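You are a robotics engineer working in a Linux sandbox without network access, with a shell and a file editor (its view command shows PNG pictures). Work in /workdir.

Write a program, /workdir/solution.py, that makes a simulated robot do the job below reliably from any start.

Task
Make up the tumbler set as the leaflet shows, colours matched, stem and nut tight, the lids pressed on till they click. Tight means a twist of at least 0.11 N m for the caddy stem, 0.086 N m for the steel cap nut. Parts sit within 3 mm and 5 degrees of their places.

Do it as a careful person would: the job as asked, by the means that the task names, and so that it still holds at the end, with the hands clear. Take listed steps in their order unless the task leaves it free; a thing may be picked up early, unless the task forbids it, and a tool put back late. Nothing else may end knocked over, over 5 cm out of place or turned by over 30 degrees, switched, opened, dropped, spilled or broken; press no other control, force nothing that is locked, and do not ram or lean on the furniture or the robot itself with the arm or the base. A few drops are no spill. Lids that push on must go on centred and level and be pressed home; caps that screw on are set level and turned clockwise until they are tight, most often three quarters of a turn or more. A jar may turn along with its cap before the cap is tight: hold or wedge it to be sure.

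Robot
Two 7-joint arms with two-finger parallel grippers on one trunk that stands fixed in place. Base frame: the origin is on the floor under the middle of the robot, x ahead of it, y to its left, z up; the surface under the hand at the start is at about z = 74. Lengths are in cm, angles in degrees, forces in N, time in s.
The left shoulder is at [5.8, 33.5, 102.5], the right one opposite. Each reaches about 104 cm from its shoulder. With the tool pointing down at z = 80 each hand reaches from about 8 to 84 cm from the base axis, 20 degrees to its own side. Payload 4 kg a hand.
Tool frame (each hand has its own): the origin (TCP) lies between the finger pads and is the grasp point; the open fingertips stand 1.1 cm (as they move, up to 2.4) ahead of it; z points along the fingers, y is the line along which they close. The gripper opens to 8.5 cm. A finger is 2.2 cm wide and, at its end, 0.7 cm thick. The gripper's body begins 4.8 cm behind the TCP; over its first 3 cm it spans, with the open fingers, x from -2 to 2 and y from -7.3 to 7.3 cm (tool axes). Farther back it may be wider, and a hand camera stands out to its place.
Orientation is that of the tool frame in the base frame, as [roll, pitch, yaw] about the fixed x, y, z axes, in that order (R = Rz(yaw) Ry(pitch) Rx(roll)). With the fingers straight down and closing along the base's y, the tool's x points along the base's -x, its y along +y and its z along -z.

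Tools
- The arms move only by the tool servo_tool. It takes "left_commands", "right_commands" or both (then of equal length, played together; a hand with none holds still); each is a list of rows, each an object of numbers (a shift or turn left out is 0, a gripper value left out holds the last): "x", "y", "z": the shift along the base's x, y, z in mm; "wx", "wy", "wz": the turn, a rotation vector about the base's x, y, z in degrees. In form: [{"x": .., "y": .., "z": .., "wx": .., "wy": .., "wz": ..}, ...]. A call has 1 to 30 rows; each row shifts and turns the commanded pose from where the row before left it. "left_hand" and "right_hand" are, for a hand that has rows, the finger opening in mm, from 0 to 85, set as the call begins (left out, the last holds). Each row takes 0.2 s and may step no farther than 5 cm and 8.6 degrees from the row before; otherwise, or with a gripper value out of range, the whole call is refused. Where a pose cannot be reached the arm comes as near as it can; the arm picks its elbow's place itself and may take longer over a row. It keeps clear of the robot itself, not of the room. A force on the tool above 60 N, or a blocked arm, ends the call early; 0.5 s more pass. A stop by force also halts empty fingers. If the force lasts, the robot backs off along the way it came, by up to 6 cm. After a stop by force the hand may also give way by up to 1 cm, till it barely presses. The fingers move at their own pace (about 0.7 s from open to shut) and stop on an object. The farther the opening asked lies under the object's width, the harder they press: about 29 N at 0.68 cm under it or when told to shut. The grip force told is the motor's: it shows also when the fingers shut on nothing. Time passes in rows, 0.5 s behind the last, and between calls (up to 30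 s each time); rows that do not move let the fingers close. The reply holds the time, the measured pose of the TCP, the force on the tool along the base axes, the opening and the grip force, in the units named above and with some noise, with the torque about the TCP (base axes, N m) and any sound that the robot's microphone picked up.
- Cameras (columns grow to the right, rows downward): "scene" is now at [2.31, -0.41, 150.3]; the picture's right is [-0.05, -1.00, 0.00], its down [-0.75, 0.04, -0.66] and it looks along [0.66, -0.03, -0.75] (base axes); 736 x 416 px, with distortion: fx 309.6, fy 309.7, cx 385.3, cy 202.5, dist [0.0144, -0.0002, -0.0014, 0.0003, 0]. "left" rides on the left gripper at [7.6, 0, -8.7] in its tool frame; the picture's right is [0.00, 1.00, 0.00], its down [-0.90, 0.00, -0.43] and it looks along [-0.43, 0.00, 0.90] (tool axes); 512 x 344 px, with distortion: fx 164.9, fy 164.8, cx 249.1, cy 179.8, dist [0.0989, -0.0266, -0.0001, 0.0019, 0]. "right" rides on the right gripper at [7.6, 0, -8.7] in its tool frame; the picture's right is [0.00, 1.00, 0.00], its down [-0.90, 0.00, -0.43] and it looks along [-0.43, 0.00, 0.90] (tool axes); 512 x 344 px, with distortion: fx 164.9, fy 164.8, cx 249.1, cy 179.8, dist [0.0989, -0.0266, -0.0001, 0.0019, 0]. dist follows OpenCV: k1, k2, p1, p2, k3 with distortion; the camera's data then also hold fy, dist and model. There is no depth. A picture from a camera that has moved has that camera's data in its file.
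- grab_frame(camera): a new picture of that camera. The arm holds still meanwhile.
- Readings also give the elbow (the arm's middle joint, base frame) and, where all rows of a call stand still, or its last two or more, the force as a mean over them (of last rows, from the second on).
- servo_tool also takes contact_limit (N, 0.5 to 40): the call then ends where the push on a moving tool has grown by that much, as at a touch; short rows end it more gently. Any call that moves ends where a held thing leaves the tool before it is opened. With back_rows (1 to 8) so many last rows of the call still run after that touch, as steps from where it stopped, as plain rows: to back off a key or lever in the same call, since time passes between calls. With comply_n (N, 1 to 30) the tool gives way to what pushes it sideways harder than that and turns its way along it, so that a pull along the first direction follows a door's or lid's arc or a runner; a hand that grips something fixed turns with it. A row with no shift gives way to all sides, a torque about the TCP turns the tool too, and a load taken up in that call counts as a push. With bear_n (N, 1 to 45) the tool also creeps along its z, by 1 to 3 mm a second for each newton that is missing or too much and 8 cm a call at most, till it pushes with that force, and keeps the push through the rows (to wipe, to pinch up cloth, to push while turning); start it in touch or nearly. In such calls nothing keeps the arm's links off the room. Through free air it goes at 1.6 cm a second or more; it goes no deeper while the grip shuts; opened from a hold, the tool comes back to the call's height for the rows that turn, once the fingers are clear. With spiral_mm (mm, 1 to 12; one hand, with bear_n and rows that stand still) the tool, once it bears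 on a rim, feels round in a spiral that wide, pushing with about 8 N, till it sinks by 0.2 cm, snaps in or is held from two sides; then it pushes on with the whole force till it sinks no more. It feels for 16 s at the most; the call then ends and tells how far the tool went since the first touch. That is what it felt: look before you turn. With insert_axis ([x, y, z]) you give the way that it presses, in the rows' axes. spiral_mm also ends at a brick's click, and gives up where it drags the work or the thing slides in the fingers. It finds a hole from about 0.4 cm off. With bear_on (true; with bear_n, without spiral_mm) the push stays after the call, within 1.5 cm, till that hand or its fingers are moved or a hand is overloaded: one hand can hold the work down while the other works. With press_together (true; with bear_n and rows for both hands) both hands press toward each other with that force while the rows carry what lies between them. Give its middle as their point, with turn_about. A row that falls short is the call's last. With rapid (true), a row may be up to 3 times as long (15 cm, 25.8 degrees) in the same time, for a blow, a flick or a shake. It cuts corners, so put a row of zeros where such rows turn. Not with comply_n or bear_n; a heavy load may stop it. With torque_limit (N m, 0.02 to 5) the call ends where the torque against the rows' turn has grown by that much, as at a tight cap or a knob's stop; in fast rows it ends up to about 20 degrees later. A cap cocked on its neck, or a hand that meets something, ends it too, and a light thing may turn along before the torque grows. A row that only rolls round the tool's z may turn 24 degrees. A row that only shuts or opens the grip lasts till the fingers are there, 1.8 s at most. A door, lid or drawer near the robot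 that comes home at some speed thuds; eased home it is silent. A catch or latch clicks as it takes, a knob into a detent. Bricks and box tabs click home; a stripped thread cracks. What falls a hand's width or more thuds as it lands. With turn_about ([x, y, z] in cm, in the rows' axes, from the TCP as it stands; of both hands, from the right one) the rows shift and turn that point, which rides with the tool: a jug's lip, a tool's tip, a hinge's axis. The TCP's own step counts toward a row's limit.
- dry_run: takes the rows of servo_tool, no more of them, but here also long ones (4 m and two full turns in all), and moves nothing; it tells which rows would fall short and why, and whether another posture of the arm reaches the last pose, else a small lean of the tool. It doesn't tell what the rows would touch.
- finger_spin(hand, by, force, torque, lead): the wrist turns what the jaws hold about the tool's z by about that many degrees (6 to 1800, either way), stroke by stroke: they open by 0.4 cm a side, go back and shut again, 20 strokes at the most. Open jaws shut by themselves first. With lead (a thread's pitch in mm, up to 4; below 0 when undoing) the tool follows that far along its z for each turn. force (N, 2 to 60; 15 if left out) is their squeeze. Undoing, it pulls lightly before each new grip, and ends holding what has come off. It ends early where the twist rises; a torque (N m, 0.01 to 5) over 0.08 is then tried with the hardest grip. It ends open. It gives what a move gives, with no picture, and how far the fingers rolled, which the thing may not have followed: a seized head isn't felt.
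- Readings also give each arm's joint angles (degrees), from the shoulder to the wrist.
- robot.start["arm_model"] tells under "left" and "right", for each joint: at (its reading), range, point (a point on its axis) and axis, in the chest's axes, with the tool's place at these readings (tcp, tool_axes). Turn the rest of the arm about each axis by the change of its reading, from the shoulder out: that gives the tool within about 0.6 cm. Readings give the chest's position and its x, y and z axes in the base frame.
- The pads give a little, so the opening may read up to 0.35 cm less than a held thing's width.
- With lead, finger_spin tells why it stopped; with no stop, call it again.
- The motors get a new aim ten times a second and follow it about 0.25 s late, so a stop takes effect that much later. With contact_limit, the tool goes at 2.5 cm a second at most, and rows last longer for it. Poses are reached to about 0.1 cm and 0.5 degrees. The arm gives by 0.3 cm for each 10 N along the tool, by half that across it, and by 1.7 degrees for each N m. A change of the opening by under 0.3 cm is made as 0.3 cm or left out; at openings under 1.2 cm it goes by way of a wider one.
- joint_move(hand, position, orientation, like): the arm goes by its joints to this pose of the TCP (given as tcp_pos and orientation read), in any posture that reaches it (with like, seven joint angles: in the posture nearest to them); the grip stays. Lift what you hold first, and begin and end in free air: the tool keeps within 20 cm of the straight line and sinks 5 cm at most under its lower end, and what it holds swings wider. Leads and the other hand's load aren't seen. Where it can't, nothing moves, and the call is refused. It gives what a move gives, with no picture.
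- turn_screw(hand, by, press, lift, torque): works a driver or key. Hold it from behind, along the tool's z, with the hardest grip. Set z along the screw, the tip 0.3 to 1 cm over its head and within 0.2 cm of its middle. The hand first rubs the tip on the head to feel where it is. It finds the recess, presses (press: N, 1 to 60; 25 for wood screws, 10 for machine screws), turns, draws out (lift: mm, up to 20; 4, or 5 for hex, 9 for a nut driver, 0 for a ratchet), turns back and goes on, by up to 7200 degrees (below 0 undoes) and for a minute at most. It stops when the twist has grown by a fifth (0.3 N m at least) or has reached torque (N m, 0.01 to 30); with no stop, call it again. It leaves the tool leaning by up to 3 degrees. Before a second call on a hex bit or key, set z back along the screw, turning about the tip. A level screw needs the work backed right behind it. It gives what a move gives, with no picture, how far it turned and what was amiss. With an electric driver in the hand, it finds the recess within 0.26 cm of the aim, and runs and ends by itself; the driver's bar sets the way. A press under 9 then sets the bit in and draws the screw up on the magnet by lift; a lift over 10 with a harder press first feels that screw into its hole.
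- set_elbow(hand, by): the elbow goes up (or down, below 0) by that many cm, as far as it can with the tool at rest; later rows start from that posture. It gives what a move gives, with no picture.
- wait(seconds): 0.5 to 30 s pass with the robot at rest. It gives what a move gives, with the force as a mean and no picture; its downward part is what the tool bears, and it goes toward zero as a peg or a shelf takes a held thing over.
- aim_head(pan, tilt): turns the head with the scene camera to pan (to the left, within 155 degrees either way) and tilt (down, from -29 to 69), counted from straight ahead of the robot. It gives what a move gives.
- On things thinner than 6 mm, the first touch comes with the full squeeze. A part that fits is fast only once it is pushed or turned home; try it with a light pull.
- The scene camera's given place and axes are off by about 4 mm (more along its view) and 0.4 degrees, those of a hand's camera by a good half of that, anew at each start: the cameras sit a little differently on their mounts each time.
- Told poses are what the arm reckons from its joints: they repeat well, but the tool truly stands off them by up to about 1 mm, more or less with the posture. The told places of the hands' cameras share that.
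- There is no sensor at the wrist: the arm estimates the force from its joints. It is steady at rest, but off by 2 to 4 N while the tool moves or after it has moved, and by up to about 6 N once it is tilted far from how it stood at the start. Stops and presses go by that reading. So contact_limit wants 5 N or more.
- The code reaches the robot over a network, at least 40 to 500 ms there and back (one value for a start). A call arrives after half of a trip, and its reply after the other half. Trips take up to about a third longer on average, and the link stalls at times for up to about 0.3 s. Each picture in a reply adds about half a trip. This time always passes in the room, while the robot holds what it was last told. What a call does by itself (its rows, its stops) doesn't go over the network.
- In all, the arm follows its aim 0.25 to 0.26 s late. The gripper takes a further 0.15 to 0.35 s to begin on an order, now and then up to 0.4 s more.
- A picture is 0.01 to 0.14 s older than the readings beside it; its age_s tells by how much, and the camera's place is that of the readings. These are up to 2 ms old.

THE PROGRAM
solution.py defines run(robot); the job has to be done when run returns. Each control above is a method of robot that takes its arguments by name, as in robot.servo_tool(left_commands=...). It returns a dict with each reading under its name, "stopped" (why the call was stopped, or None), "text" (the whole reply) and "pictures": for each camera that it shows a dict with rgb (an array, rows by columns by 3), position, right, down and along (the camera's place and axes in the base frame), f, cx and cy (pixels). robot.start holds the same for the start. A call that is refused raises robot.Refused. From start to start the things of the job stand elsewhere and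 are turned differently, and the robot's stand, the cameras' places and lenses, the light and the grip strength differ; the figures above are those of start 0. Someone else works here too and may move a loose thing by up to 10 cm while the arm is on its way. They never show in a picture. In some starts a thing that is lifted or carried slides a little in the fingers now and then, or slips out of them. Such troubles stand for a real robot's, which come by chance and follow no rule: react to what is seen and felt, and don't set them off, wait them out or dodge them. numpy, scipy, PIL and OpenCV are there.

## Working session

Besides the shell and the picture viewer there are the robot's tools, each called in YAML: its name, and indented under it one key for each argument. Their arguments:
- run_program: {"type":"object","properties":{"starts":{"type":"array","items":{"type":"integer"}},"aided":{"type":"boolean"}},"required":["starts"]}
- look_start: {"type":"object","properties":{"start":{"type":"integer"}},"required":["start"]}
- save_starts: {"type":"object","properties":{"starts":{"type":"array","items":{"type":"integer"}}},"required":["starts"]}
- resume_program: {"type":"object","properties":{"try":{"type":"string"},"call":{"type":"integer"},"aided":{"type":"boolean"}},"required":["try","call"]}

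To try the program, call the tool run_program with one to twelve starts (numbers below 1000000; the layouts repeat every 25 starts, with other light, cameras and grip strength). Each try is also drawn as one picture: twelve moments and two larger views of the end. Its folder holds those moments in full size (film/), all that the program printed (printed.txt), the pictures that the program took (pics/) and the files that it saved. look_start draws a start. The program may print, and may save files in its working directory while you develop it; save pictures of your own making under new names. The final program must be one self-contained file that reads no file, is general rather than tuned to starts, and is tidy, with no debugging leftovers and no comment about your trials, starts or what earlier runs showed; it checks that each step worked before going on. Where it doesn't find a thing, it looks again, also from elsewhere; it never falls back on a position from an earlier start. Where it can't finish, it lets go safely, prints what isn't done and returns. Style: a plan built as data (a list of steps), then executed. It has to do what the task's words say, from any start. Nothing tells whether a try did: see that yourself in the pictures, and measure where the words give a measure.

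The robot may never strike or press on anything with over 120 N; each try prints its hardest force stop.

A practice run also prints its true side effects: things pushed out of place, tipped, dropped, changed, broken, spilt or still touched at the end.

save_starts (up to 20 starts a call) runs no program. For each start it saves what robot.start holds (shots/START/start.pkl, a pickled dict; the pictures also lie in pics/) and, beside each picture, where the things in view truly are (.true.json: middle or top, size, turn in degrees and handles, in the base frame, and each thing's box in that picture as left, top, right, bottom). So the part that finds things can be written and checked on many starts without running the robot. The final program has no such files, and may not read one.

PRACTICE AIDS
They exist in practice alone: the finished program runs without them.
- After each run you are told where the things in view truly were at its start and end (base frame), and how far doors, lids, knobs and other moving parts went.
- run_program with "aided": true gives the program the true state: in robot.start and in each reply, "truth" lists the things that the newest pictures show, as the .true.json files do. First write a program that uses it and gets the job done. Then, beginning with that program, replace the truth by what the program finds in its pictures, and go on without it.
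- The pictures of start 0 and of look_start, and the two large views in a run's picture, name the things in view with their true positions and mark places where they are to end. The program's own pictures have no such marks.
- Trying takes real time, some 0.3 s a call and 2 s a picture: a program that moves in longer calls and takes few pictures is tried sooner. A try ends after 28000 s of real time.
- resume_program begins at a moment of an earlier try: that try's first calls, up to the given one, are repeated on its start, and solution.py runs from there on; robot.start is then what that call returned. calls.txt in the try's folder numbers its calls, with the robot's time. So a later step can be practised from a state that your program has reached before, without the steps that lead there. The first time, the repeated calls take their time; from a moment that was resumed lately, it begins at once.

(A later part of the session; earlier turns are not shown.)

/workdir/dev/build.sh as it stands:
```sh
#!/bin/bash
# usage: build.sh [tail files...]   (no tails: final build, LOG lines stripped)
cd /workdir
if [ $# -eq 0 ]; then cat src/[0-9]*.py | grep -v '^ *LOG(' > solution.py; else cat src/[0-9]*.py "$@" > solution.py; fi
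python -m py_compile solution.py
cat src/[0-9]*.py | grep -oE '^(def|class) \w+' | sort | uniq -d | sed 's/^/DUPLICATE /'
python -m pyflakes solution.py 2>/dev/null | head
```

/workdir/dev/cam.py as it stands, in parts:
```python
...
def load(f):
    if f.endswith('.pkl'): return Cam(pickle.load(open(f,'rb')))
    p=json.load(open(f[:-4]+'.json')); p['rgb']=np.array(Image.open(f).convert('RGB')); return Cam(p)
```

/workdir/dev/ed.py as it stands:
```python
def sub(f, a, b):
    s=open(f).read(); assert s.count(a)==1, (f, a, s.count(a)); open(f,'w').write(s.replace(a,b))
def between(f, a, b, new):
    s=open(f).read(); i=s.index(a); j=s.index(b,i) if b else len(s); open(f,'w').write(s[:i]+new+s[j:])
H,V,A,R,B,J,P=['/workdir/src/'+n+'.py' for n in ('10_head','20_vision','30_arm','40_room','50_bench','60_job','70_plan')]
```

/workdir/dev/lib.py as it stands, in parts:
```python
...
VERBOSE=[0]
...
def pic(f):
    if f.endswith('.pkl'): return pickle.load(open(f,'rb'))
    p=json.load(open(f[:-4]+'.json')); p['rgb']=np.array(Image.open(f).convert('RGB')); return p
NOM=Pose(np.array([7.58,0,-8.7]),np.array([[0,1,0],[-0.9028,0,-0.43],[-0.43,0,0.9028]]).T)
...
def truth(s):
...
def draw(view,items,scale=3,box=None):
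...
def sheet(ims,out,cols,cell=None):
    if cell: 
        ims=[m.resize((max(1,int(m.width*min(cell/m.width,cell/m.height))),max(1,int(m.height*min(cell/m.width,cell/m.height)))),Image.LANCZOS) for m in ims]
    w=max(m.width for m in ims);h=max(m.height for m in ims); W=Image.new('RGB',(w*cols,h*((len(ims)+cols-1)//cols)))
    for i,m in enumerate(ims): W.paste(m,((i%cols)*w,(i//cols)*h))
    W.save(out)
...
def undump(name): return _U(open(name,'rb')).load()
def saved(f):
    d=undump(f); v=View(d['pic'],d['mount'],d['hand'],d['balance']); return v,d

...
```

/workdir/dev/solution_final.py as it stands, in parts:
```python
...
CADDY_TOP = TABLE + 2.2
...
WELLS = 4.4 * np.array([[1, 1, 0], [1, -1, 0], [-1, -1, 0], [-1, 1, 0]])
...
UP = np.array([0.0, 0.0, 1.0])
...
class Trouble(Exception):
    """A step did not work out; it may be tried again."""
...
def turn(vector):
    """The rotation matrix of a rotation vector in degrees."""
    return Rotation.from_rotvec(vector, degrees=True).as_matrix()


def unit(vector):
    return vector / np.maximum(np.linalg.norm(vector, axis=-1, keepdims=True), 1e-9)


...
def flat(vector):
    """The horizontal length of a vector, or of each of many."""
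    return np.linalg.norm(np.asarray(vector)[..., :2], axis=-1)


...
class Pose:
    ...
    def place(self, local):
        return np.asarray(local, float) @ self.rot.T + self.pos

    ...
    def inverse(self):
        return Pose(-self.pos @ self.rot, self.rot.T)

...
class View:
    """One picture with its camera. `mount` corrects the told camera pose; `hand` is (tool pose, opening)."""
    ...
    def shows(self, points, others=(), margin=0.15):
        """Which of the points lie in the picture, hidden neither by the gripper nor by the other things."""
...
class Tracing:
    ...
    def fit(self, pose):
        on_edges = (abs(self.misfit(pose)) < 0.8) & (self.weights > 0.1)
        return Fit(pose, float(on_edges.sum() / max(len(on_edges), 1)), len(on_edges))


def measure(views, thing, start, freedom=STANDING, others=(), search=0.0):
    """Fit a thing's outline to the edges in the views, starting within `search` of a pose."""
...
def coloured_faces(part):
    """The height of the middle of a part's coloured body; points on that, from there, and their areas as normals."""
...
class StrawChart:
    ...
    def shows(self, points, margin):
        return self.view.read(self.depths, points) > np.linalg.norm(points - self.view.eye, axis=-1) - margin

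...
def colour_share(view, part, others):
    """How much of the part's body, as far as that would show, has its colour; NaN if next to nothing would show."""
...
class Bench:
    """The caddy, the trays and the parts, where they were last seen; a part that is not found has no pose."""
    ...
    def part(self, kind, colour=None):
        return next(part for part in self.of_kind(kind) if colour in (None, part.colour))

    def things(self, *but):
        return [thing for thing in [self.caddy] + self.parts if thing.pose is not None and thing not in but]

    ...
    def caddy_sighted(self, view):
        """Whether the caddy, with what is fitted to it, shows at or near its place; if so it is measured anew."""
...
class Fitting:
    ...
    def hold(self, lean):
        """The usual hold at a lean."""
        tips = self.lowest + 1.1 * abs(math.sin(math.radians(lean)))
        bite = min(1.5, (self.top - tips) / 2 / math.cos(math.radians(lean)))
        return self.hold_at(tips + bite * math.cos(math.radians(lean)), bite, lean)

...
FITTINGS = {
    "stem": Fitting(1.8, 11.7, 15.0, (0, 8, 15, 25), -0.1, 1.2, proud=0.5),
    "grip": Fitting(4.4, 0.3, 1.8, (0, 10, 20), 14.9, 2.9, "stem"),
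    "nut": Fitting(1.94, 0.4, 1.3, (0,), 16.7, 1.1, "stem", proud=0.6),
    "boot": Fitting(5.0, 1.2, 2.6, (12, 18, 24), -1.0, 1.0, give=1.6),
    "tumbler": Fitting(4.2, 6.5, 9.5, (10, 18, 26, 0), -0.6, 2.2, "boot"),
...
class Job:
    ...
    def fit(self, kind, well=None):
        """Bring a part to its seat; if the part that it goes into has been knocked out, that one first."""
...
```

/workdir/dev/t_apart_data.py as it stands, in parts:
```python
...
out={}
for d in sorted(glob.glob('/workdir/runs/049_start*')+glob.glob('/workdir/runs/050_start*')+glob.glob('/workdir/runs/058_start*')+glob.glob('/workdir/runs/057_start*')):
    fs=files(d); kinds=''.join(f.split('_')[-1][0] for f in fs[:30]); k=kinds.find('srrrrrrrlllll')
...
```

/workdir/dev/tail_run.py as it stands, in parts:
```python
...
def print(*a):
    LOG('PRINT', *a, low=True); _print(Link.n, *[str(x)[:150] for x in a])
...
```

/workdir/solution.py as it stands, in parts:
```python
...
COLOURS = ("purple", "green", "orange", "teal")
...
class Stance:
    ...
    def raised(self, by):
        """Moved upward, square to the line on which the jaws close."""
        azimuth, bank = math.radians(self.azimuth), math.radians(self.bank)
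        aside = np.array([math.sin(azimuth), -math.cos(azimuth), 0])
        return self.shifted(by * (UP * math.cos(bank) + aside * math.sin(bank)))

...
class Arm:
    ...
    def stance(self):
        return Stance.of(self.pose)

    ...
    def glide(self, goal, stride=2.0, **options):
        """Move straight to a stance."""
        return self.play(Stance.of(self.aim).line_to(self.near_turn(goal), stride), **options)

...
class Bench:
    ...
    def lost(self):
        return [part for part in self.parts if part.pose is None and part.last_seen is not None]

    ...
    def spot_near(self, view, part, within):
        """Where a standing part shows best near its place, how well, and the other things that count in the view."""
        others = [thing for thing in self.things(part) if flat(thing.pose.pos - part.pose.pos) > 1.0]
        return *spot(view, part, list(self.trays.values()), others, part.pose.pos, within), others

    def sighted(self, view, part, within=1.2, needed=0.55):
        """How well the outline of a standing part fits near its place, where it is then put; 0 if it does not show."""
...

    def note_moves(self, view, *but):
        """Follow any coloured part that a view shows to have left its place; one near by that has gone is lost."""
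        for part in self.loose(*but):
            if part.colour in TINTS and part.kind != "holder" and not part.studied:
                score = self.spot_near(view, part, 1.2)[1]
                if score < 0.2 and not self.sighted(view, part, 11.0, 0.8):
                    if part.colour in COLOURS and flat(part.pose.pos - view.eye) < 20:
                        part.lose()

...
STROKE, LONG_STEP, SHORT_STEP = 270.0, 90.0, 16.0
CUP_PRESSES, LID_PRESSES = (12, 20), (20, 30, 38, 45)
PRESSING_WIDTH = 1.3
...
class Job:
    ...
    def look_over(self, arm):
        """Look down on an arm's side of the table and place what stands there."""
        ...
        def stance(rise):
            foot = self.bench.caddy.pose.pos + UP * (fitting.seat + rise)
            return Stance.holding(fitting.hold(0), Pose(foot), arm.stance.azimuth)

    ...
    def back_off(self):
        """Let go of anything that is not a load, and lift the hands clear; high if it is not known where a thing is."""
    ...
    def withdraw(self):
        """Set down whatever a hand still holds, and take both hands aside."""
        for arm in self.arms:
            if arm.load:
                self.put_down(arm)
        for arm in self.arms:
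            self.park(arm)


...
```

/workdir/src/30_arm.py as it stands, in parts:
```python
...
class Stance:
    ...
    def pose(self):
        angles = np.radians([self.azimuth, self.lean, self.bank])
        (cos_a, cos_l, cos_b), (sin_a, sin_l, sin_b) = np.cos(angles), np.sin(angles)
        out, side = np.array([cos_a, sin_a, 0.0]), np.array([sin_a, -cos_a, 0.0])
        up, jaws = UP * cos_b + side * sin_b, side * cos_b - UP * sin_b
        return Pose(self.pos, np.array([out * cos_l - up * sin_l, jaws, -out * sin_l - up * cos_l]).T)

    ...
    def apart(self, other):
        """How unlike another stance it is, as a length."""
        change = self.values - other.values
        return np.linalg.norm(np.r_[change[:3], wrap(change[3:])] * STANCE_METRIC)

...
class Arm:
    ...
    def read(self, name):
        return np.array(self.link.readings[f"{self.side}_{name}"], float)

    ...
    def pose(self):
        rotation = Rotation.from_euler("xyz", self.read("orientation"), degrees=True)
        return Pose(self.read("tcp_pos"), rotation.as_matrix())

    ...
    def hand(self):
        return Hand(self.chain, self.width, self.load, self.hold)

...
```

View /tmp/m.png

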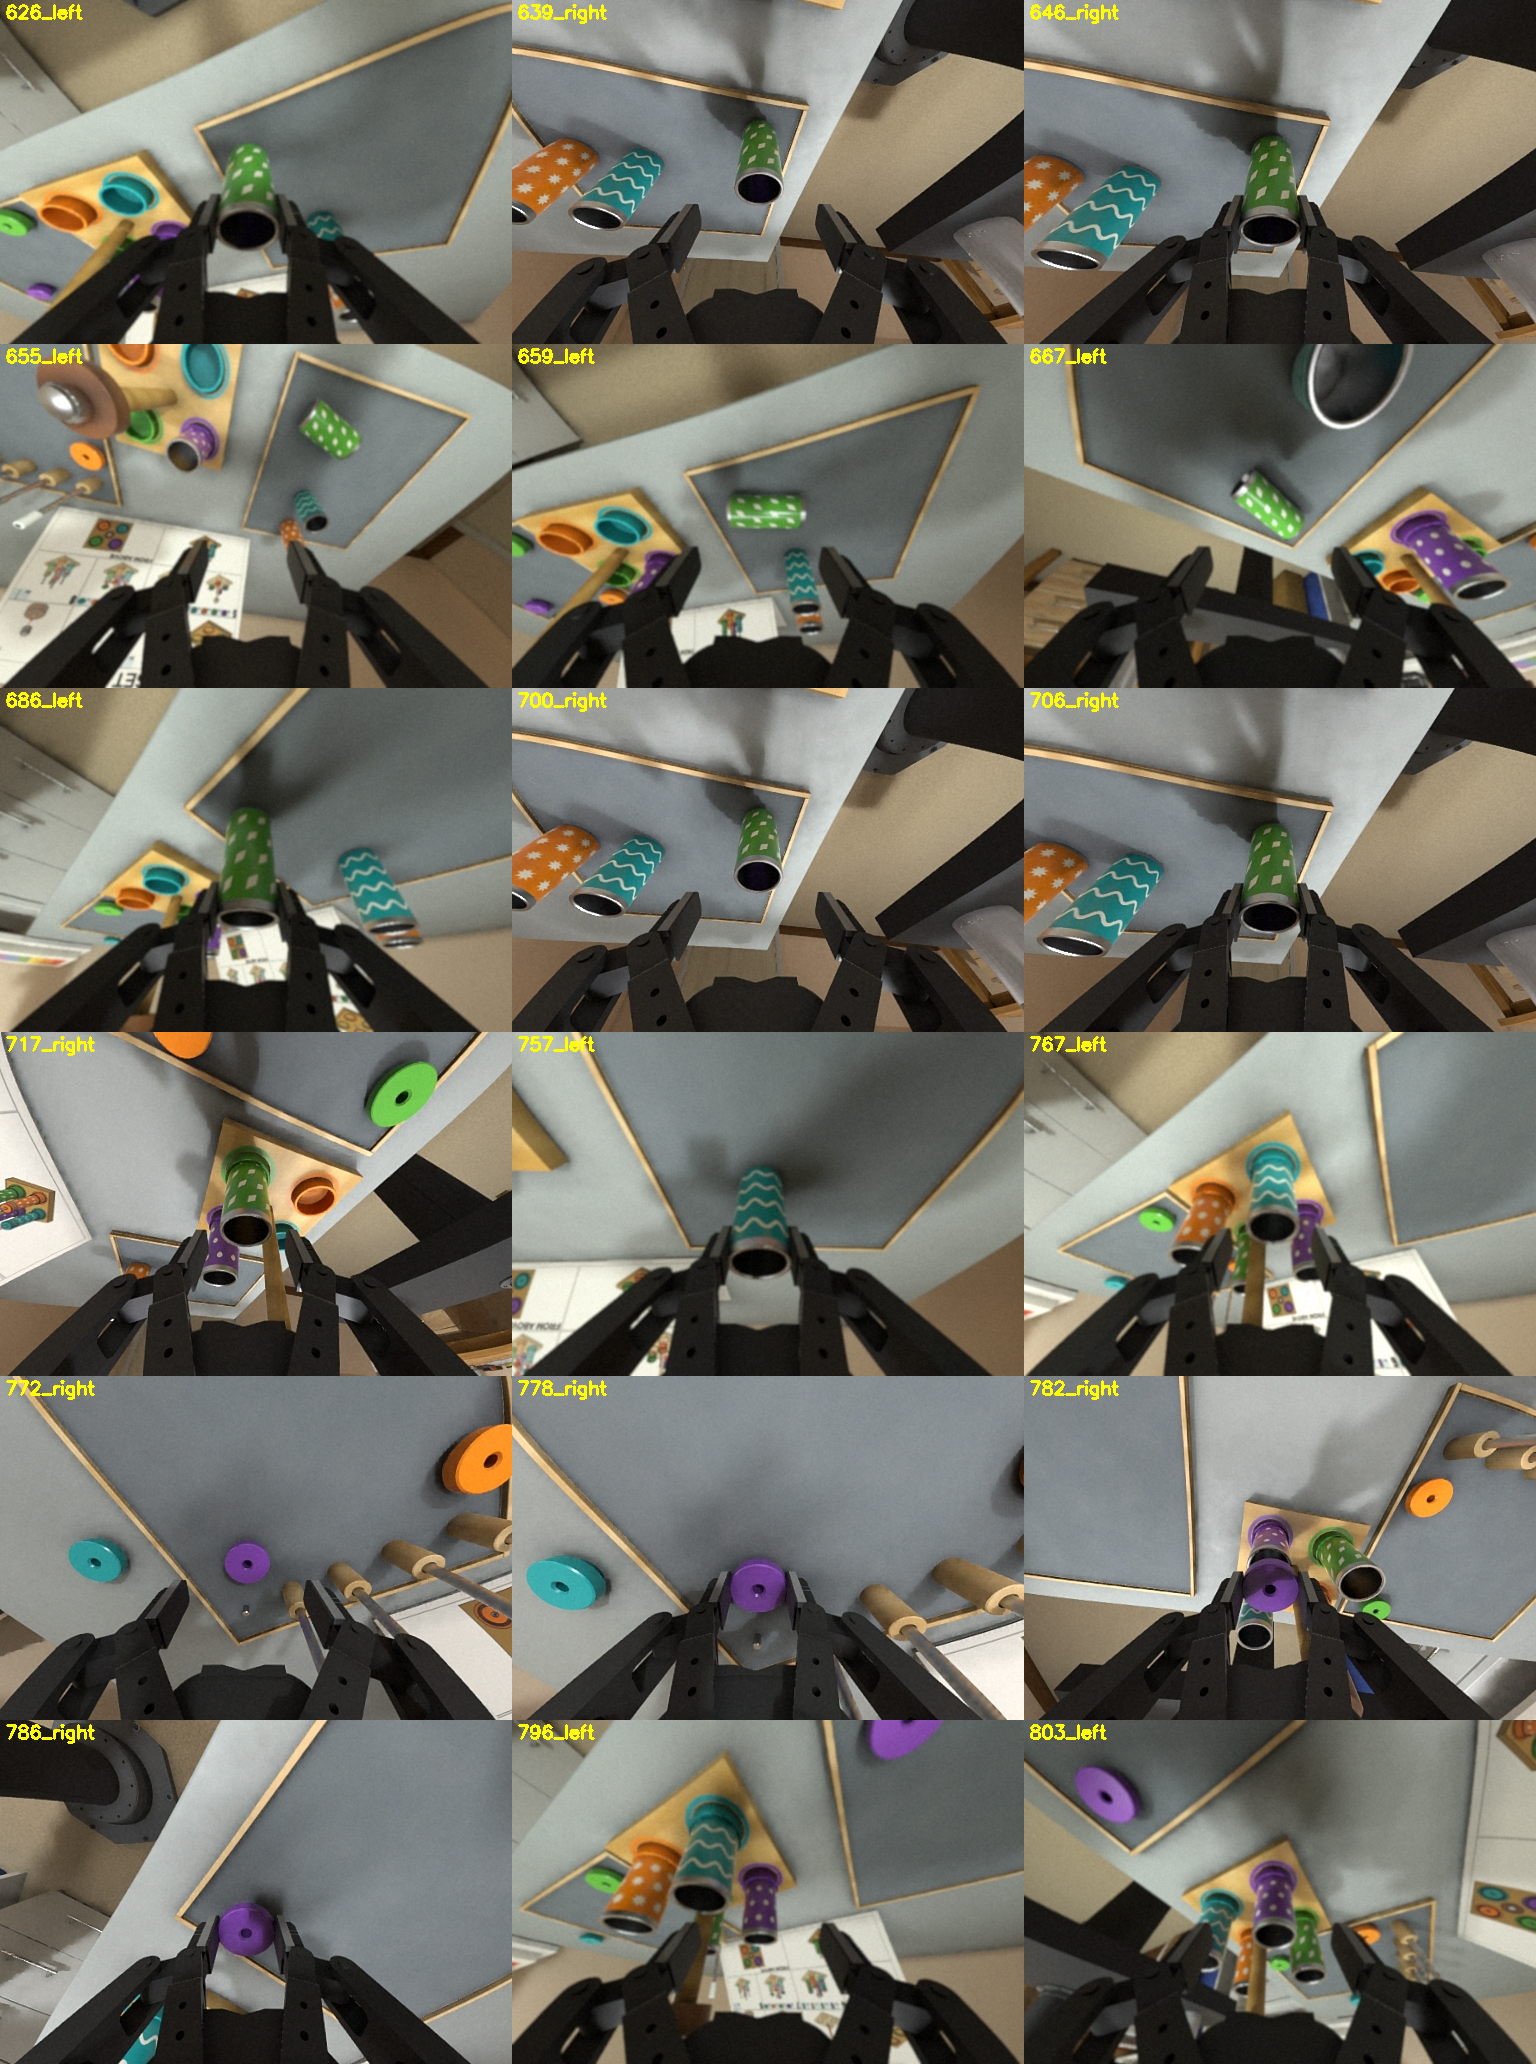

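```bash
cd /workdir && cat > /tmp/k51.py <<'E'
exec(open('/workdir/dev/lib.py').read())
D=undump('/workdir/dev/apart.pkl'); d=D['058_start51']; f,m,bal=d['right']
v=View(pic('/workdir/runs/058_start51/pics/782_right.png'),m,balance=bal); v.hand=(v.told@NOM.inverse(),4.3)
b=Bench(); b.caddy.pose=Pose(np.array([58.1,-0.9,CADDY_TOP]),turn(UP*-1)); b.caddy.colours=d['bench'].caddy.colours
for w,c in enumerate(b.caddy.colours):
    for k in ('boot','tumbler'):
        p=b.part(k,c); p.pose=Pose(b.caddy.pose.place(WELLS[w])+UP*FITTINGS[k].seat); b.caddy.parts.append(p)
for k in ('stem','grip'):
    p=b.part(k); p.pose=Pose(b.caddy.pose.pos+UP*FITTINGS[k].seat); b.caddy.parts.append(p)
lid=b.part('lid','purple'); lid.pose=v.hand[0]@FITTINGS['lid'].hold(0)
VERBOSE[0]=1; b.caddy_sighted(v)
t=b.part('tumbler','purple'); print(bal, colour_share(v,t,b.things(t)), measure([v],t,t.pose,others=b.things(t)))
h,pts,ar=coloured_faces(t); P=t.pose.place(pts+UP*h); fac=np.sum(ar*unit(v.eye-P),axis=1); ok=(fac>0)&v.shows(P,b.things(t)); print(v.read(v.hsv,P[ok]), fac[ok].sum())
sheet([draw(v,[(t,t.pose,b.things(t))],6,(200,120,330,240))],'/tmp/m.png',1)
E
python /tmp/k51.py; grep -h " base " runs/0[4-5]*_start*/log.txt | awk '{print $NF}' | sort -n | uniq -c | head -30 | tr '\n' ' '
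```

```text
caddy 10 [ 0.02  0.02 -0.  ] -0.5 0.81 379
[0.98 1.01 1.01] 0.3022666967655231 Fit(pose=Pose(pos=array([62.64,  3.43, 75.6 ]), rot=array([[ 1.  , -0.01,  0.  ],
       [ 0.01,  1.  ,  0.  ],
       [-0.  , -0.  ,  1.  ]])), support=0.6271186440677966, points=59)
[[294.35   0.44   0.72]
 [287.47   0.49   0.75]
 [285.53   0.51   0.82]
 [294.9    0.35   0.98]
 [313.29   0.39   0.67]
 [304.71   0.39   0.7 ]
 [304.23   0.33   0.79]
 [296.06   0.5    0.64]
 [321.35   0.38   0.84]
 [314.14   0.39   0.84]
 [315.6    0.35   0.92]
 [305.19   0.32   0.97]
 [181.08   0.24   1.06]
 [314.73   0.41   0.76]
 [309.89   0.41   0.73]
 [321.7    0.37   0.8 ]
 [322.6    0.34   0.86]
 [339.9    0.32   0.91]
 [340.26   0.3    1.02]
 [304.11   0.24   1.11]
 [ 10.52   0.33   1.16]
 [238.65   0.29   0.93]
 [313.02   0.38   0.76]
 [313.51   0.32   0.78]
 [305.69   0.22   0.82]
 [335.58   0.31   0.85]
 [326.96   0.21   0.92]
 [ 16.89   0.2    1.37]
 [ 30.94   0.41   1.18]
 [ 12.47   0.36   1.04]
 [338.41   0.26   0.86]
 [293.45   0.32   0.77]] 22.573632514634923
      1 0.2       1 0.24       1 0.3       1 0.32       1 0.36       1 0.37       2 0.38       2 0.42       1 0.46       1 0.51       2 0.52       4 0.54       2 0.6       1 0.66       1 0.67       2 0.69       3 0.7       5 0.71       2 0.72       4 0.73       2 0.74       3 0.75       3 0.76       3 0.77       5 0.78       9 0.79       6 0.8       5 0.81       6 0.82       5 0.83 
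```

View /tmp/m.png

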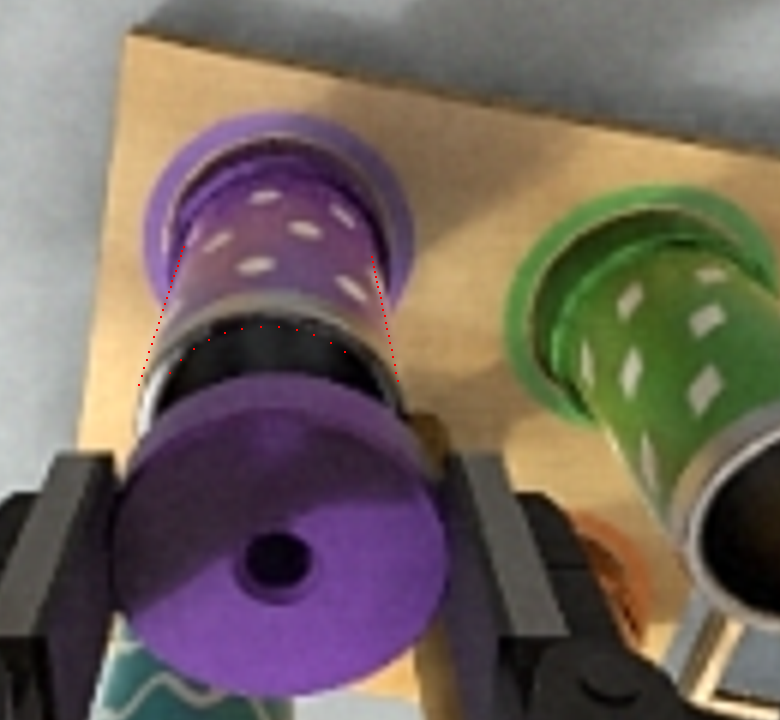

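```bash
cd /workdir && cat > /tmp/k2.py <<'E'
exec(open('/workdir/dev/lib.py').read())
res={}
for d in sorted(glob.glob('/workdir/runs/057_start*')):
    for f in sorted(glob.glob(d+'/v*.pkl')):
        n=int(f.split('/v')[-1][:-4])
        if n<450: continue
        v,s=saved(f); b=s['bench']; load=s['load']
        if not load or load.kind not in('boot','tumbler','lid') or flat(load.pose.pos-b.caddy.pose.pos)>8 or load.pose.pos[2]<CADDY_TOP: continue
        for w,c in enumerate(b.caddy.colours):
            for k in ('boot','tumbler'):
                p=b.part(k,c); there=p in b.caddy.parts
                if p is load or flat(b.caddy.pose.place(WELLS[w])-load.pose.pos)>10: continue
                if k=='tumbler' and b.part('boot',c) not in b.caddy.parts or k=='boot' and b.part('tumbler',c) in b.caddy.parts or b.part('lid',c) in b.caddy.parts: continue
                t=p if there else replace(p,pose=Pose(b.caddy.pose.place(WELLS[w])+UP*FITTINGS[k].seat))
                o=b.things(p); fit=measure([v],t,t.pose,others=o); sh=colour_share(v,t,o)
                if fit.points>=20 and sh==sh: res.setdefault((k,there,c==load.colour),[]).append((sh,fit.support))
for k,r in sorted(res.items()):
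    r=np.array(r); print(k,len(r),'share',np.percentile(r[:,0],[0,10,50,90,100]),'sup',np.percentile(r[:,1],[0,10,50,90,100]))
E
python /tmp/k2.py
```

```text
('boot', False, False) 17 share [0.   0.02 0.03 0.2  0.74] sup [0.07 0.14 0.28 0.44 0.5 ]
('boot', True, False) 38 share [0.41 0.91 0.97 0.99 1.  ] sup [0.75 0.75 0.82 0.99 1.  ]
('boot', True, True) 34 share [0.88 0.98 1.   1.   1.  ] sup [0.39 0.7  0.8  0.88 0.94]
('tumbler', False, False) 24 share [0.41 0.43 0.44 0.53 0.62] sup [0.07 0.11 0.19 0.28 0.38]
('tumbler', True, False) 31 share [0.26 0.43 0.89 0.94 0.97] sup [0.63 0.74 0.84 0.91 0.94]
('tumbler', True, True) 35 share [0.38 0.7  0.82 0.96 0.98] sup [0.51 0.72 0.82 0.9  0.92]
```

```bash
cd /workdir && cp -r src dev/src_058 && sed -n 160,180p src/50_bench.py && grep -n "def look_over" -A18 src/60_job.py && grep -n "def press_lid" -A28 src/60_job.py | tail -16 && cat src/70_plan.py | tail -30
```

```text
                caddy.move_to(fit.pose)
                break
        return not caddy.missed

    def knocked_out(self, view, part):
        """Whether a fitted part's colour is gone from its seat while the caddy is in its place; if so it is lost."""
        share = colour_share(view, part, self.things(part))
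        LOG("base", part.name, round(share, 2), low=not share > 0.6)
        if not share < 0.3:
            return False
        pose = part.pose
        self.caddy.parts.remove(part)
        part.lose()
        if self.caddy_sighted(view):
            return True
        part.pose = pose
        self.caddy.parts.append(part)
        return False
257:    def look_over(self, arm):
258-        """Look down on an arm's side of the table and place what stands there."""
259-        bench = self.bench
260-        tray = bench.trays.get(arm.side)
261-        middle = tray.pos[1] if tray else bench.caddy.pose.pos[1] + 28 * arm.chain.outward
262-        view = self.look_down(arm, middle)
263-        tray = find_tray(view, bench.caddy, arm.chain.outward)
264-        if tray:
265-            bench.trays[arm.side] = tray
266-            bench.place_holders(view)
267-        for part in bench.loose():
268-            if part.kind not in ("straw", "pin") and not part.studied and abs(part.pose.pos[1] - middle) < 30:
269-                bench.sighted(view, part, 1.8)
270-        bench.note_moves(view)
271-        bench.search(view)
272-        return view
273-
274-    def get_bearings(self):
275-        """Find the kit, calibrate the hand cameras on it, and draw the caddy near."""
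874-        arm.settle(stance.raised(0.6), 0.15)
875-        arm.glide(stance.raised(-0.5), 0.15, contact_limit=5)
876-        short = arm.pose.pos[2] - stance.pos[2]
877-        for force in LID_PRESSES if abs(short) < 0.4 else ():
878-            if lid.clicked:
879-                break
880-            lid.clicked = "snap" in arm.stay(4, bear_n=force, insert_axis=[0, 0, -1])["text"]
881-            LOG("press", lid.name, round(short, 2), force, arm.read("force"), lid.clicked, low=lid.clicked)
882-        arm.rise(3.0)
883-        if not lid.clicked:
884-            raise Trouble(f"the {lid.name} does not click")
885-
886-    # -- screwing
887-
888-    def regrip(self, arm, part):
889-        """Wind the open hand back, and take the part on the caddy's middle again, upright and pressing on it."""
            plan.append(Step(f"put the {name} {kind} in", Job.fit, (kind, well)))
            if kind == "lid":
                plan.append(Step(f"press the {name} lid till it clicks", Job.press_lid, (well,)))
    return plan + [Step("take the hands away", Job.withdraw)]


def carry_out(job, step):
    """Try a step until it works; returns whether it did."""
    setback = None
    for _ in range(TRIES):
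        try:
            if setback:
                job.recover(setback)
            step.action(job, *step.arguments)
            return True
        except Trouble as trouble:
            setback = trouble
            print(f"{step.aim}: {trouble}")
    return False


def run(robot):
    job, plan = Job(robot), make_plan()
    for index, step in enumerate(plan):
        if not carry_out(job, step):
            job.bench.caddy.missed = False
            carry_out(job, plan[-1])
            print("Not done:", "; ".join(left.aim for left in plan[index:]))
            return
    print("The tumbler set is made up.")
```

```bash
cd /workdir && python - <<'E'
exec(open('dev/ed.py').read())
sub(B,'''    def note_moves(self, view, *but):''','''    def identify(self, view, part):
        """The part that stands in a part's place; it changes places with one of its colour that suits clearly better."""
        def merit(candidate):
            pose, score, others = self.spot_near(view, replace(candidate, pose=part.pose), 1.8)
            return score + measure([view], candidate, pose, others=others, search=0.6).support if pose else math.nan

        for other in self.parts:
            if (other.colour == part.colour in COLOURS and other is not part and other not in self.caddy.parts
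                    and not other.studied and merit(other) > max(merit(part) + 0.25, 1.6)):
                LOG("swap", part.name, other.name, part.pose.pos, low=True)
                part.pose, other.pose = other.pose, part.pose
                part.last_seen, other.last_seen = other.last_seen, part.last_seen
                return other
        return part

    def note_moves(self, view, *but):''')
sub(B,'''        """Whether a fitted part's colour is gone from its seat while the caddy is in its place; if so it is lost."""
        share = colour_share(view, part, self.things(part))
        LOG("base", part.name, round(share, 2), low=not share > 0.6)
        if not share < 0.3:
''','''        """Whether a fitted part's colour and outline are gone while the caddy is in its place; if so it is lost."""
        others = self.things(part)
        LOG("base", part.name, round(colour_share(view, part, others), 2), low=not colour_share(view, part, others) > 0.6)
        if not colour_share(view, part, others) < 0.3 or measure([view], part, part.pose, others=others).support > 0.52:
''')
sub(J,'''                bench.sighted(view, part, 1.8)
''','''                bench.sighted(view, bench.identify(view, part), 1.8)
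''')
sub(J,'''        arm.glide(stance.raised(-0.5), 0.15, contact_limit=5)
        short = arm.pose.pos[2] - stance.pos[2]
''','''        for touch in LID_TOUCHES:
            arm.glide(stance.raised(-0.5), 0.15, contact_limit=touch)
            short = arm.pose.pos[2] - stance.pos[2]
            if short < 0.4:
                break
''')
sub(J,'''CUP_PRESSES, LID_PRESSES = (12, 20), (20, 30, 38, 45)''','''CUP_PRESSES, LID_TOUCHES, LID_PRESSES = (12, 20), (5, 8, 12), (20, 30, 38, 45)''')
sub(J,'''        """Set down whatever a hand still holds, and take both hands aside."""
''','''        """Let go, set down whatever a hand still carries, and take both hands aside."""
        self.back_off()
''')
E
bash dev/build.sh; python dev/lint.py; awk 'length>120' solution.py
cat > dev/t_identify.py <<'E'
exec(open('/workdir/dev/lib.py').read())
import copy as cp
D=undump('/workdir/dev/apart.pkl'); rng=np.random.default_rng(0)
gains=[np.array(eval(a)) for a in sys.argv[1:]] or [np.ones(3)]
def LOG(*a,low=False):
    if a[0]=='swap': swaps.append(a[1][:1]+':'+a[1].split()[1]+'>'+a[2].split()[1])
for name,d in D.items():
  T=truth(int(name.split('start')[1])); line=name
  for mode in ('asis','swapped'):
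    b=cp.deepcopy(d['bench']); swaps=[]
    if mode=='swapped':
        for c in COLOURS:
            ks=rng.choice(['boot','lid','tumbler'],2,replace=False); p,q=b.part(ks[0],c),b.part(ks[1],c); p.pose,q.pose=q.pose,p.pose
    job=Job.__new__(Job); job.bench=b
    for side in ('right','left'):
        f,m,bal=d[side]; v=View(pic(f),m,balance=bal); v.hand=(v.told@NOM.inverse(),8.5)
        if side=='left': b.caddy.pose=d['caddy']
        job.look_down=lambda *a:v; arm=type('A',(),dict(side=side,chain=type('c',(),{'outward':1.0 if side=='left' else -1.0})))
        t=time.process_time(); job.look_over(arm); t=time.process_time()-t
    bad=[p.name+('?' if p.pose is None else '!') for p in b.parts if p.name in T and p.kind!='straw' and (p.pose is None or flat(p.pose.pos[:2]-T[p.name][0][:2])>1)]
    line+=f' | {mode} {swaps if mode=="asis" else len(swaps)} {bad} {t:.1f}s'
  print(line)
E
export OMP_NUM_THREADS=1; time python dev/t_identify.py
```

```text
unused run
2870 lines; over 120: 1 over 125: 0 max 121
[]
        """The part that stands in a part's place; it changes places with one of its colour that suits clearly better."""
049_start25 | asis [] [] 1.2s | swapped 4 [] 1.1s
049_start26 | asis [] [] 1.2s | swapped 4 [] 1.1s
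049_start27 | asis [] ['green tumbler?'] 1.1s | swapped 4 ['green tumbler?'] 1.0s
049_start28 | asis [] [] 1.1s | swapped 4 [] 1.1s
049_start29 | asis [] [] 1.3s | swapped 4 [] 1.3s
049_start30 | asis [] [] 1.3s | swapped 4 [] 1.3s
049_start31 | asis [] [] 1.3s | swapped 4 [] 1.4s
049_start32 | asis [] [] 1.5s | swapped 4 [] 1.3s
049_start33 | asis ['o:boot>lid'] [] 1.5s | swapped 5 [] 1.3s
049_start34 | asis [] ['orange tumbler?'] 1.4s | swapped 4 ['orange tumbler?'] 1.3s
049_start35 | asis [] [] 1.5s | swapped 4 [] 1.4s
049_start36 | asis [] [] 1.4s | swapped 4 [] 1.5s
050_start37 | asis [] [] 1.6s | swapped 4 [] 1.5s
050_start38 | asis [] [] 1.4s | swapped 4 [] 1.5s
050_start39 | asis [] [] 1.6s | swapped 4 [] 1.5s
050_start40 | asis [] [] 1.4s | swapped 4 ['orange tumbler!'] 1.3s
050_start41 | asis [] [] 1.5s | swapped 3 ['green tumbler!'] 1.3s
050_start42 | asis [] [] 1.5s | swapped 3 ['purple tumbler!'] 1.4s
050_start43 | asis [] [] 1.6s | swapped 4 [] 1.5s
050_start44 | asis [] ['purple tumbler?'] 1.3s | swapped 3 ['purple tumbler!', 'purple boot?'] 1.3s
050_start45 | asis [] [] 1.4s | swapped 3 ['purple tumbler!'] 1.3s
050_start46 | asis [] [] 1.5s | swapped 4 [] 1.4s
050_start47 | asis [] [] 1.6s | swapped 4 [] 1.5s
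050_start48 | asis [] [] 1.4s | swapped 4 [] 1.4s
057_start1001 | asis [] [] 1.5s | swapped 4 [] 1.4s
057_start1002 | asis [] ['green tumbler?'] 1.4s | swapped 4 ['green tumbler?'] 1.3s
057_start1003 | asis [] [] 1.5s | swapped 4 [] 1.4s
057_start1005 | asis [] [] 1.4s | swapped 4 [] 1.3s
057_start1014 | asis [] [] 1.5s | swapped 4 [] 1.4s
057_start1059 | asis [] [] 1.2s | swapped 4 [] 1.2s
057_start39 | asis [] [] 1.5s | swapped 4 [] 1.4s
057_start46 | asis [] [] 1.5s | swapped 4 [] 1.4s
058_start49 | asis [] [] 1.5s | swapped 4 [] 1.5s
058_start50 | asis [] [] 1.5s | swapped 4 [] 1.5s
058_start51 | asis [] [] 1.5s | swapped 4 [] 1.4s
058_start52 | asis [] ['green tumbler?'] 1.4s | swapped 4 ['green tumbler?'] 1.3s
058_start53 | asis [] [] 1.5s | swapped 4 [] 1.5s
058_start54 | asis [] [] 1.5s | swapped 4 [] 1.4s
058_start55 | asis [] [] 1.4s | swapped 4 [] 1.3s
058_start56 | asis [] [] 1.3s | swapped 4 [] 1.3s
058_start57 | asis [] [] 1.5s | swapped 4 [] 1.5s
058_start58 | asis ['o:boot>lid'] [] 1.5s | swapped 5 [] 1.4s
058_start59 | asis [] [] 1.3s | swapped 4 [] 1.3s
058_start60 | asis [] [] 1.5s | swapped 4 [] 1.5s
real	3m49.648s
user	3m46.458s
sys	0m0.202s
```

```bash
cd /workdir && python - <<'E'
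exec(open('dev/ed.py').read())
sub(B,'''"""The part that stands in a part's place; it changes places with one of its colour that suits clearly better."""''','''"""Which part stands in a part's place; it changes places with one of its colour that suits clearly better."""''')
E
cat dev/e_cast.py | head -30; cat > dev/e_giveup.py <<'E'

_grip = Job.grip
def _bad_grip(job, arm, part, stance):
    _grip(job, arm, part, stance)
    if job.giveup and part.kind == 'grip':
        raise Trouble('injected')
Job.grip = _bad_grip
_init = Job.__init__
def _init2(job, robot):
    _init(job, robot)
    t = [t for t in robot.start['truth'] if t['name'] == 'tumbler caddy'][0]
    job.giveup = t['centre'][1] > 3
Job.__init__ = _init2
E
bash dev/build.sh dev/tail_run.py dev/e_giveup.py
```

```text
TESTS = {267.5: {'wrong': True}, 304.8: {'right': [0.76, 1.06, 1.2]}, 319.9: {'right': [0.88, 1.18, 0.9], 'scene': [1.24, 0.97, 0.8]}, 300.9: {'right': [1.14, 0.82, 1.14], 'scene': [0.76, 1.06, 1.2]}}
def _test(robot): return TESTS.get(round(float(robot.start['pictures']['scene']['f']), 3), {})
_picture = Link.picture
def _cast_picture(self, camera):
    p = _picture(self, camera); gain = _test(self.robot).get(camera)
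    if gain: p['rgb'] = np.clip(p['rgb'] * np.array(gain), 0, 255).astype(np.uint8)
    return p
Link.picture = _cast_picture
_carry2 = carry_out
def carry_out(job, step):
    test = _test(job.link.robot)
    if step.aim.startswith('find the kit'): print('TEST', test)
    if test.get('wrong') and step.aim == 'set the cap nut on':
        for k, place in ((2, [88., -48.9, 74]), (3, [82.8, -45.3, 74]), (1, [85., -55.3, 74])):
            job.bench.of_kind('holder')[k].pose = job.bench.of_kind('straw')[k].pose = Pose(np.array(place) + [0, job.bench.caddy.pose.pos[1], 0])
    return _carry2(job, step)
```

run_program:
  starts: [58,50]
  aided: true

```text
start 58: the program ran to its end; ended at 1554 s after 918 calls; force stops 0; side effects: none; picture: runs/059_start58/film.png
truly, at the start (base frame, cm): tumbler caddy middle [64.1, -6.8, 75.6], turned -103.0 degrees; teal silicone boot middle [60.8, 33.7, 75.9], turned -54.0 degrees; teal tumbler middle [68.4, 20.5, 79.3], turned -90.0 degrees; steel straw middle [75.1, -23.0, 81.7], turned -90.0 degrees; orange silicone boot middle [55.8, 24.5, 75.9], turned -157.0 degrees; orange tumbler middle [82.2, 20.6, 78.7], turned 140.0 degrees; steel straw middle [75.1, -28.2, 81.7], turned -90.0 degrees; green silicone boot middle [60.9, 17.5, 75.9], turned -90.0 degrees; green tumbler middle [68.8, 33.3, 79.3], turned -94.0 degrees; steel straw middle [75.1, -33.4, 81.7], turned -90.0 degrees; purple silicone boot middle [53.4, 17.5, 75.9], turned -90.0 degrees; purple tumbler middle [76.1, 31.5, 79.3], turned -90.0 degrees; steel straw middle [75.1, -38.6, 81.7], turned -90.0 degrees; round caddy grip middle [61.1, -33.4, 75.5], turned 11.0 degrees; teal tumbler lid middle [68.2, -33.5, 75.4], turned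 -17.0 degrees; orange tumbler lid middle [71.0, -24.7, 75.4], turned 89.0 degrees
truly, at the end (base frame, cm): tumbler caddy middle [58.0, -6.6, 75.6], turned -102.0 degrees; teal silicone boot middle [54.7, -1.4, 76.5], turned -89.0 degrees; teal tumbler middle [54.8, -1.4, 80.3], turned -119.0 degrees; steel straw middle [63.3, -3.3, 83.2], turned -25.0 degrees; orange silicone boot middle [52.8, -10.0, 76.5], turned -150.0 degrees; orange tumbler middle [52.8, -10.0, 80.3], turned 135.0 degrees; steel straw middle [61.5, -11.9, 83.2], turned -59.0 degrees; green silicone boot middle [61.5, -11.8, 76.5], turned -89.0 degrees; green tumbler middle [61.5, -11.8, 80.3], turned 29.0 degrees; steel straw middle [52.7, -10.0, 83.2], turned -32.0 degrees; purple silicone boot middle [63.3, -3.3, 76.5], turned -57.0 degrees; purple tumbler middle [63.4, -3.2, 80.3], turned -151.0 degrees; steel straw middle [54.8, -1.4, 83.2], turned -50.0 degrees; round caddy grip middle [58.0, -6.6, 92.0], turned 28.0 degrees; teal tumbler lid middle [54.8, -1.4, 85.3], turned -28.0 degrees; orange tumbler lid middle [52.8, -10.0, 85.3], turned 115.0 degrees
918 The tumbler set is made up.

start 50: the program ran to its end; ended at 416 s after 278 calls; force stops 0; side effects: none; picture: runs/059_start50/film.png
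truly, at the start (base frame, cm): tumbler caddy middle [67.6, 5.0, 75.6], turned -90.0 degrees; teal silicone boot middle [63.1, 39.1, 75.9], turned -176.0 degrees; teal tumbler middle [68.4, 30.5, 79.3], turned -90.0 degrees; steel straw middle [75.7, -10.1, 81.7], turned -91.0 degrees; orange silicone boot middle [54.1, 40.9, 75.9], turned -92.0 degrees; orange tumbler middle [83.3, 30.9, 78.7], turned 76.0 degrees; steel straw middle [75.5, -15.3, 81.7], turned -91.0 degrees; green silicone boot middle [60.9, 27.5, 75.9], turned -90.0 degrees; green tumbler middle [69.7, 41.8, 79.3], turned 96.0 degrees; steel straw middle [75.4, -20.5, 81.7], turned -91.0 degrees; purple silicone boot middle [53.4, 27.5, 75.9], turned -90.0 degrees; purple tumbler middle [75.7, 34.3, 79.3], turned 117.0 degrees; steel straw middle [75.3, -25.7, 81.7], turned -91.0 degrees; round caddy grip middle [60.5, -21.1, 75.5], turned 66.0 degrees; teal tumbler lid middle [54.0, -30.5, 75.4], turned 95.0 degrees; orange tumbler lid middle [66.1, -10.3, 75.4], turned 28.0 degrees
truly, at the end (base frame, cm): tumbler caddy middle [58.1, 4.9, 75.6], turned -90.0 degrees; teal silicone boot middle [63.1, 39.1, 75.9], turned -176.0 degrees; teal tumbler middle [68.4, 30.5, 79.3], turned -90.0 degrees; steel straw middle [75.7, -10.1, 81.7], turned -91.0 degrees; orange silicone boot middle [54.1, 40.9, 75.9], turned -92.0 degrees; orange tumbler middle [83.3, 30.9, 78.7], turned 76.0 degrees; steel straw middle [75.5, -15.3, 81.7], turned -91.0 degrees; green silicone boot middle [60.9, 27.5, 75.9], turned -90.0 degrees; green tumbler middle [69.7, 41.8, 79.3], turned 96.0 degrees; steel straw middle [75.4, -20.5, 81.7], turned -91.0 degrees; purple silicone boot middle [53.4, 27.5, 75.9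], turned -90.0 degrees; purple tumbler middle [75.7, 34.3, 79.3], turned 117.0 degrees; steel straw middle [75.3, -25.7, 81.7], turned -91.0 degrees; round caddy grip middle [60.5, -21.0, 75.5], turned 66.0 degrees; teal tumbler lid middle [54.0, -30.4, 75.4], turned 95.0 degrees; orange tumbler lid middle [66.1, -10.3, 75.4], turned 28.0 degrees
219 slide the grip on: injected
231 slide the grip on: injected
241 slide the grip on: injected
253 slide the grip on: injected
264 slide the grip on: injected
275 slide the grip on: injected
278 Not done: slide the grip on; set the cap nut on; screw the cap nut tight; put the far left boot in; put the far right boot in; put the near right boot in; put t
```

```bash
cd /workdir && bash dev/build.sh && python dev/lint.py && cp solution.py dev/solution_final.py && cp -r src dev/src_060 && md5sum solution.py && grep -c "LOG\|pickle" solution.py
```

```text
unused run
2870 lines; over 120: 0 over 125: 0 max 120
[]
e146b771626228e430bc55752736a26b  solution.py
0
```

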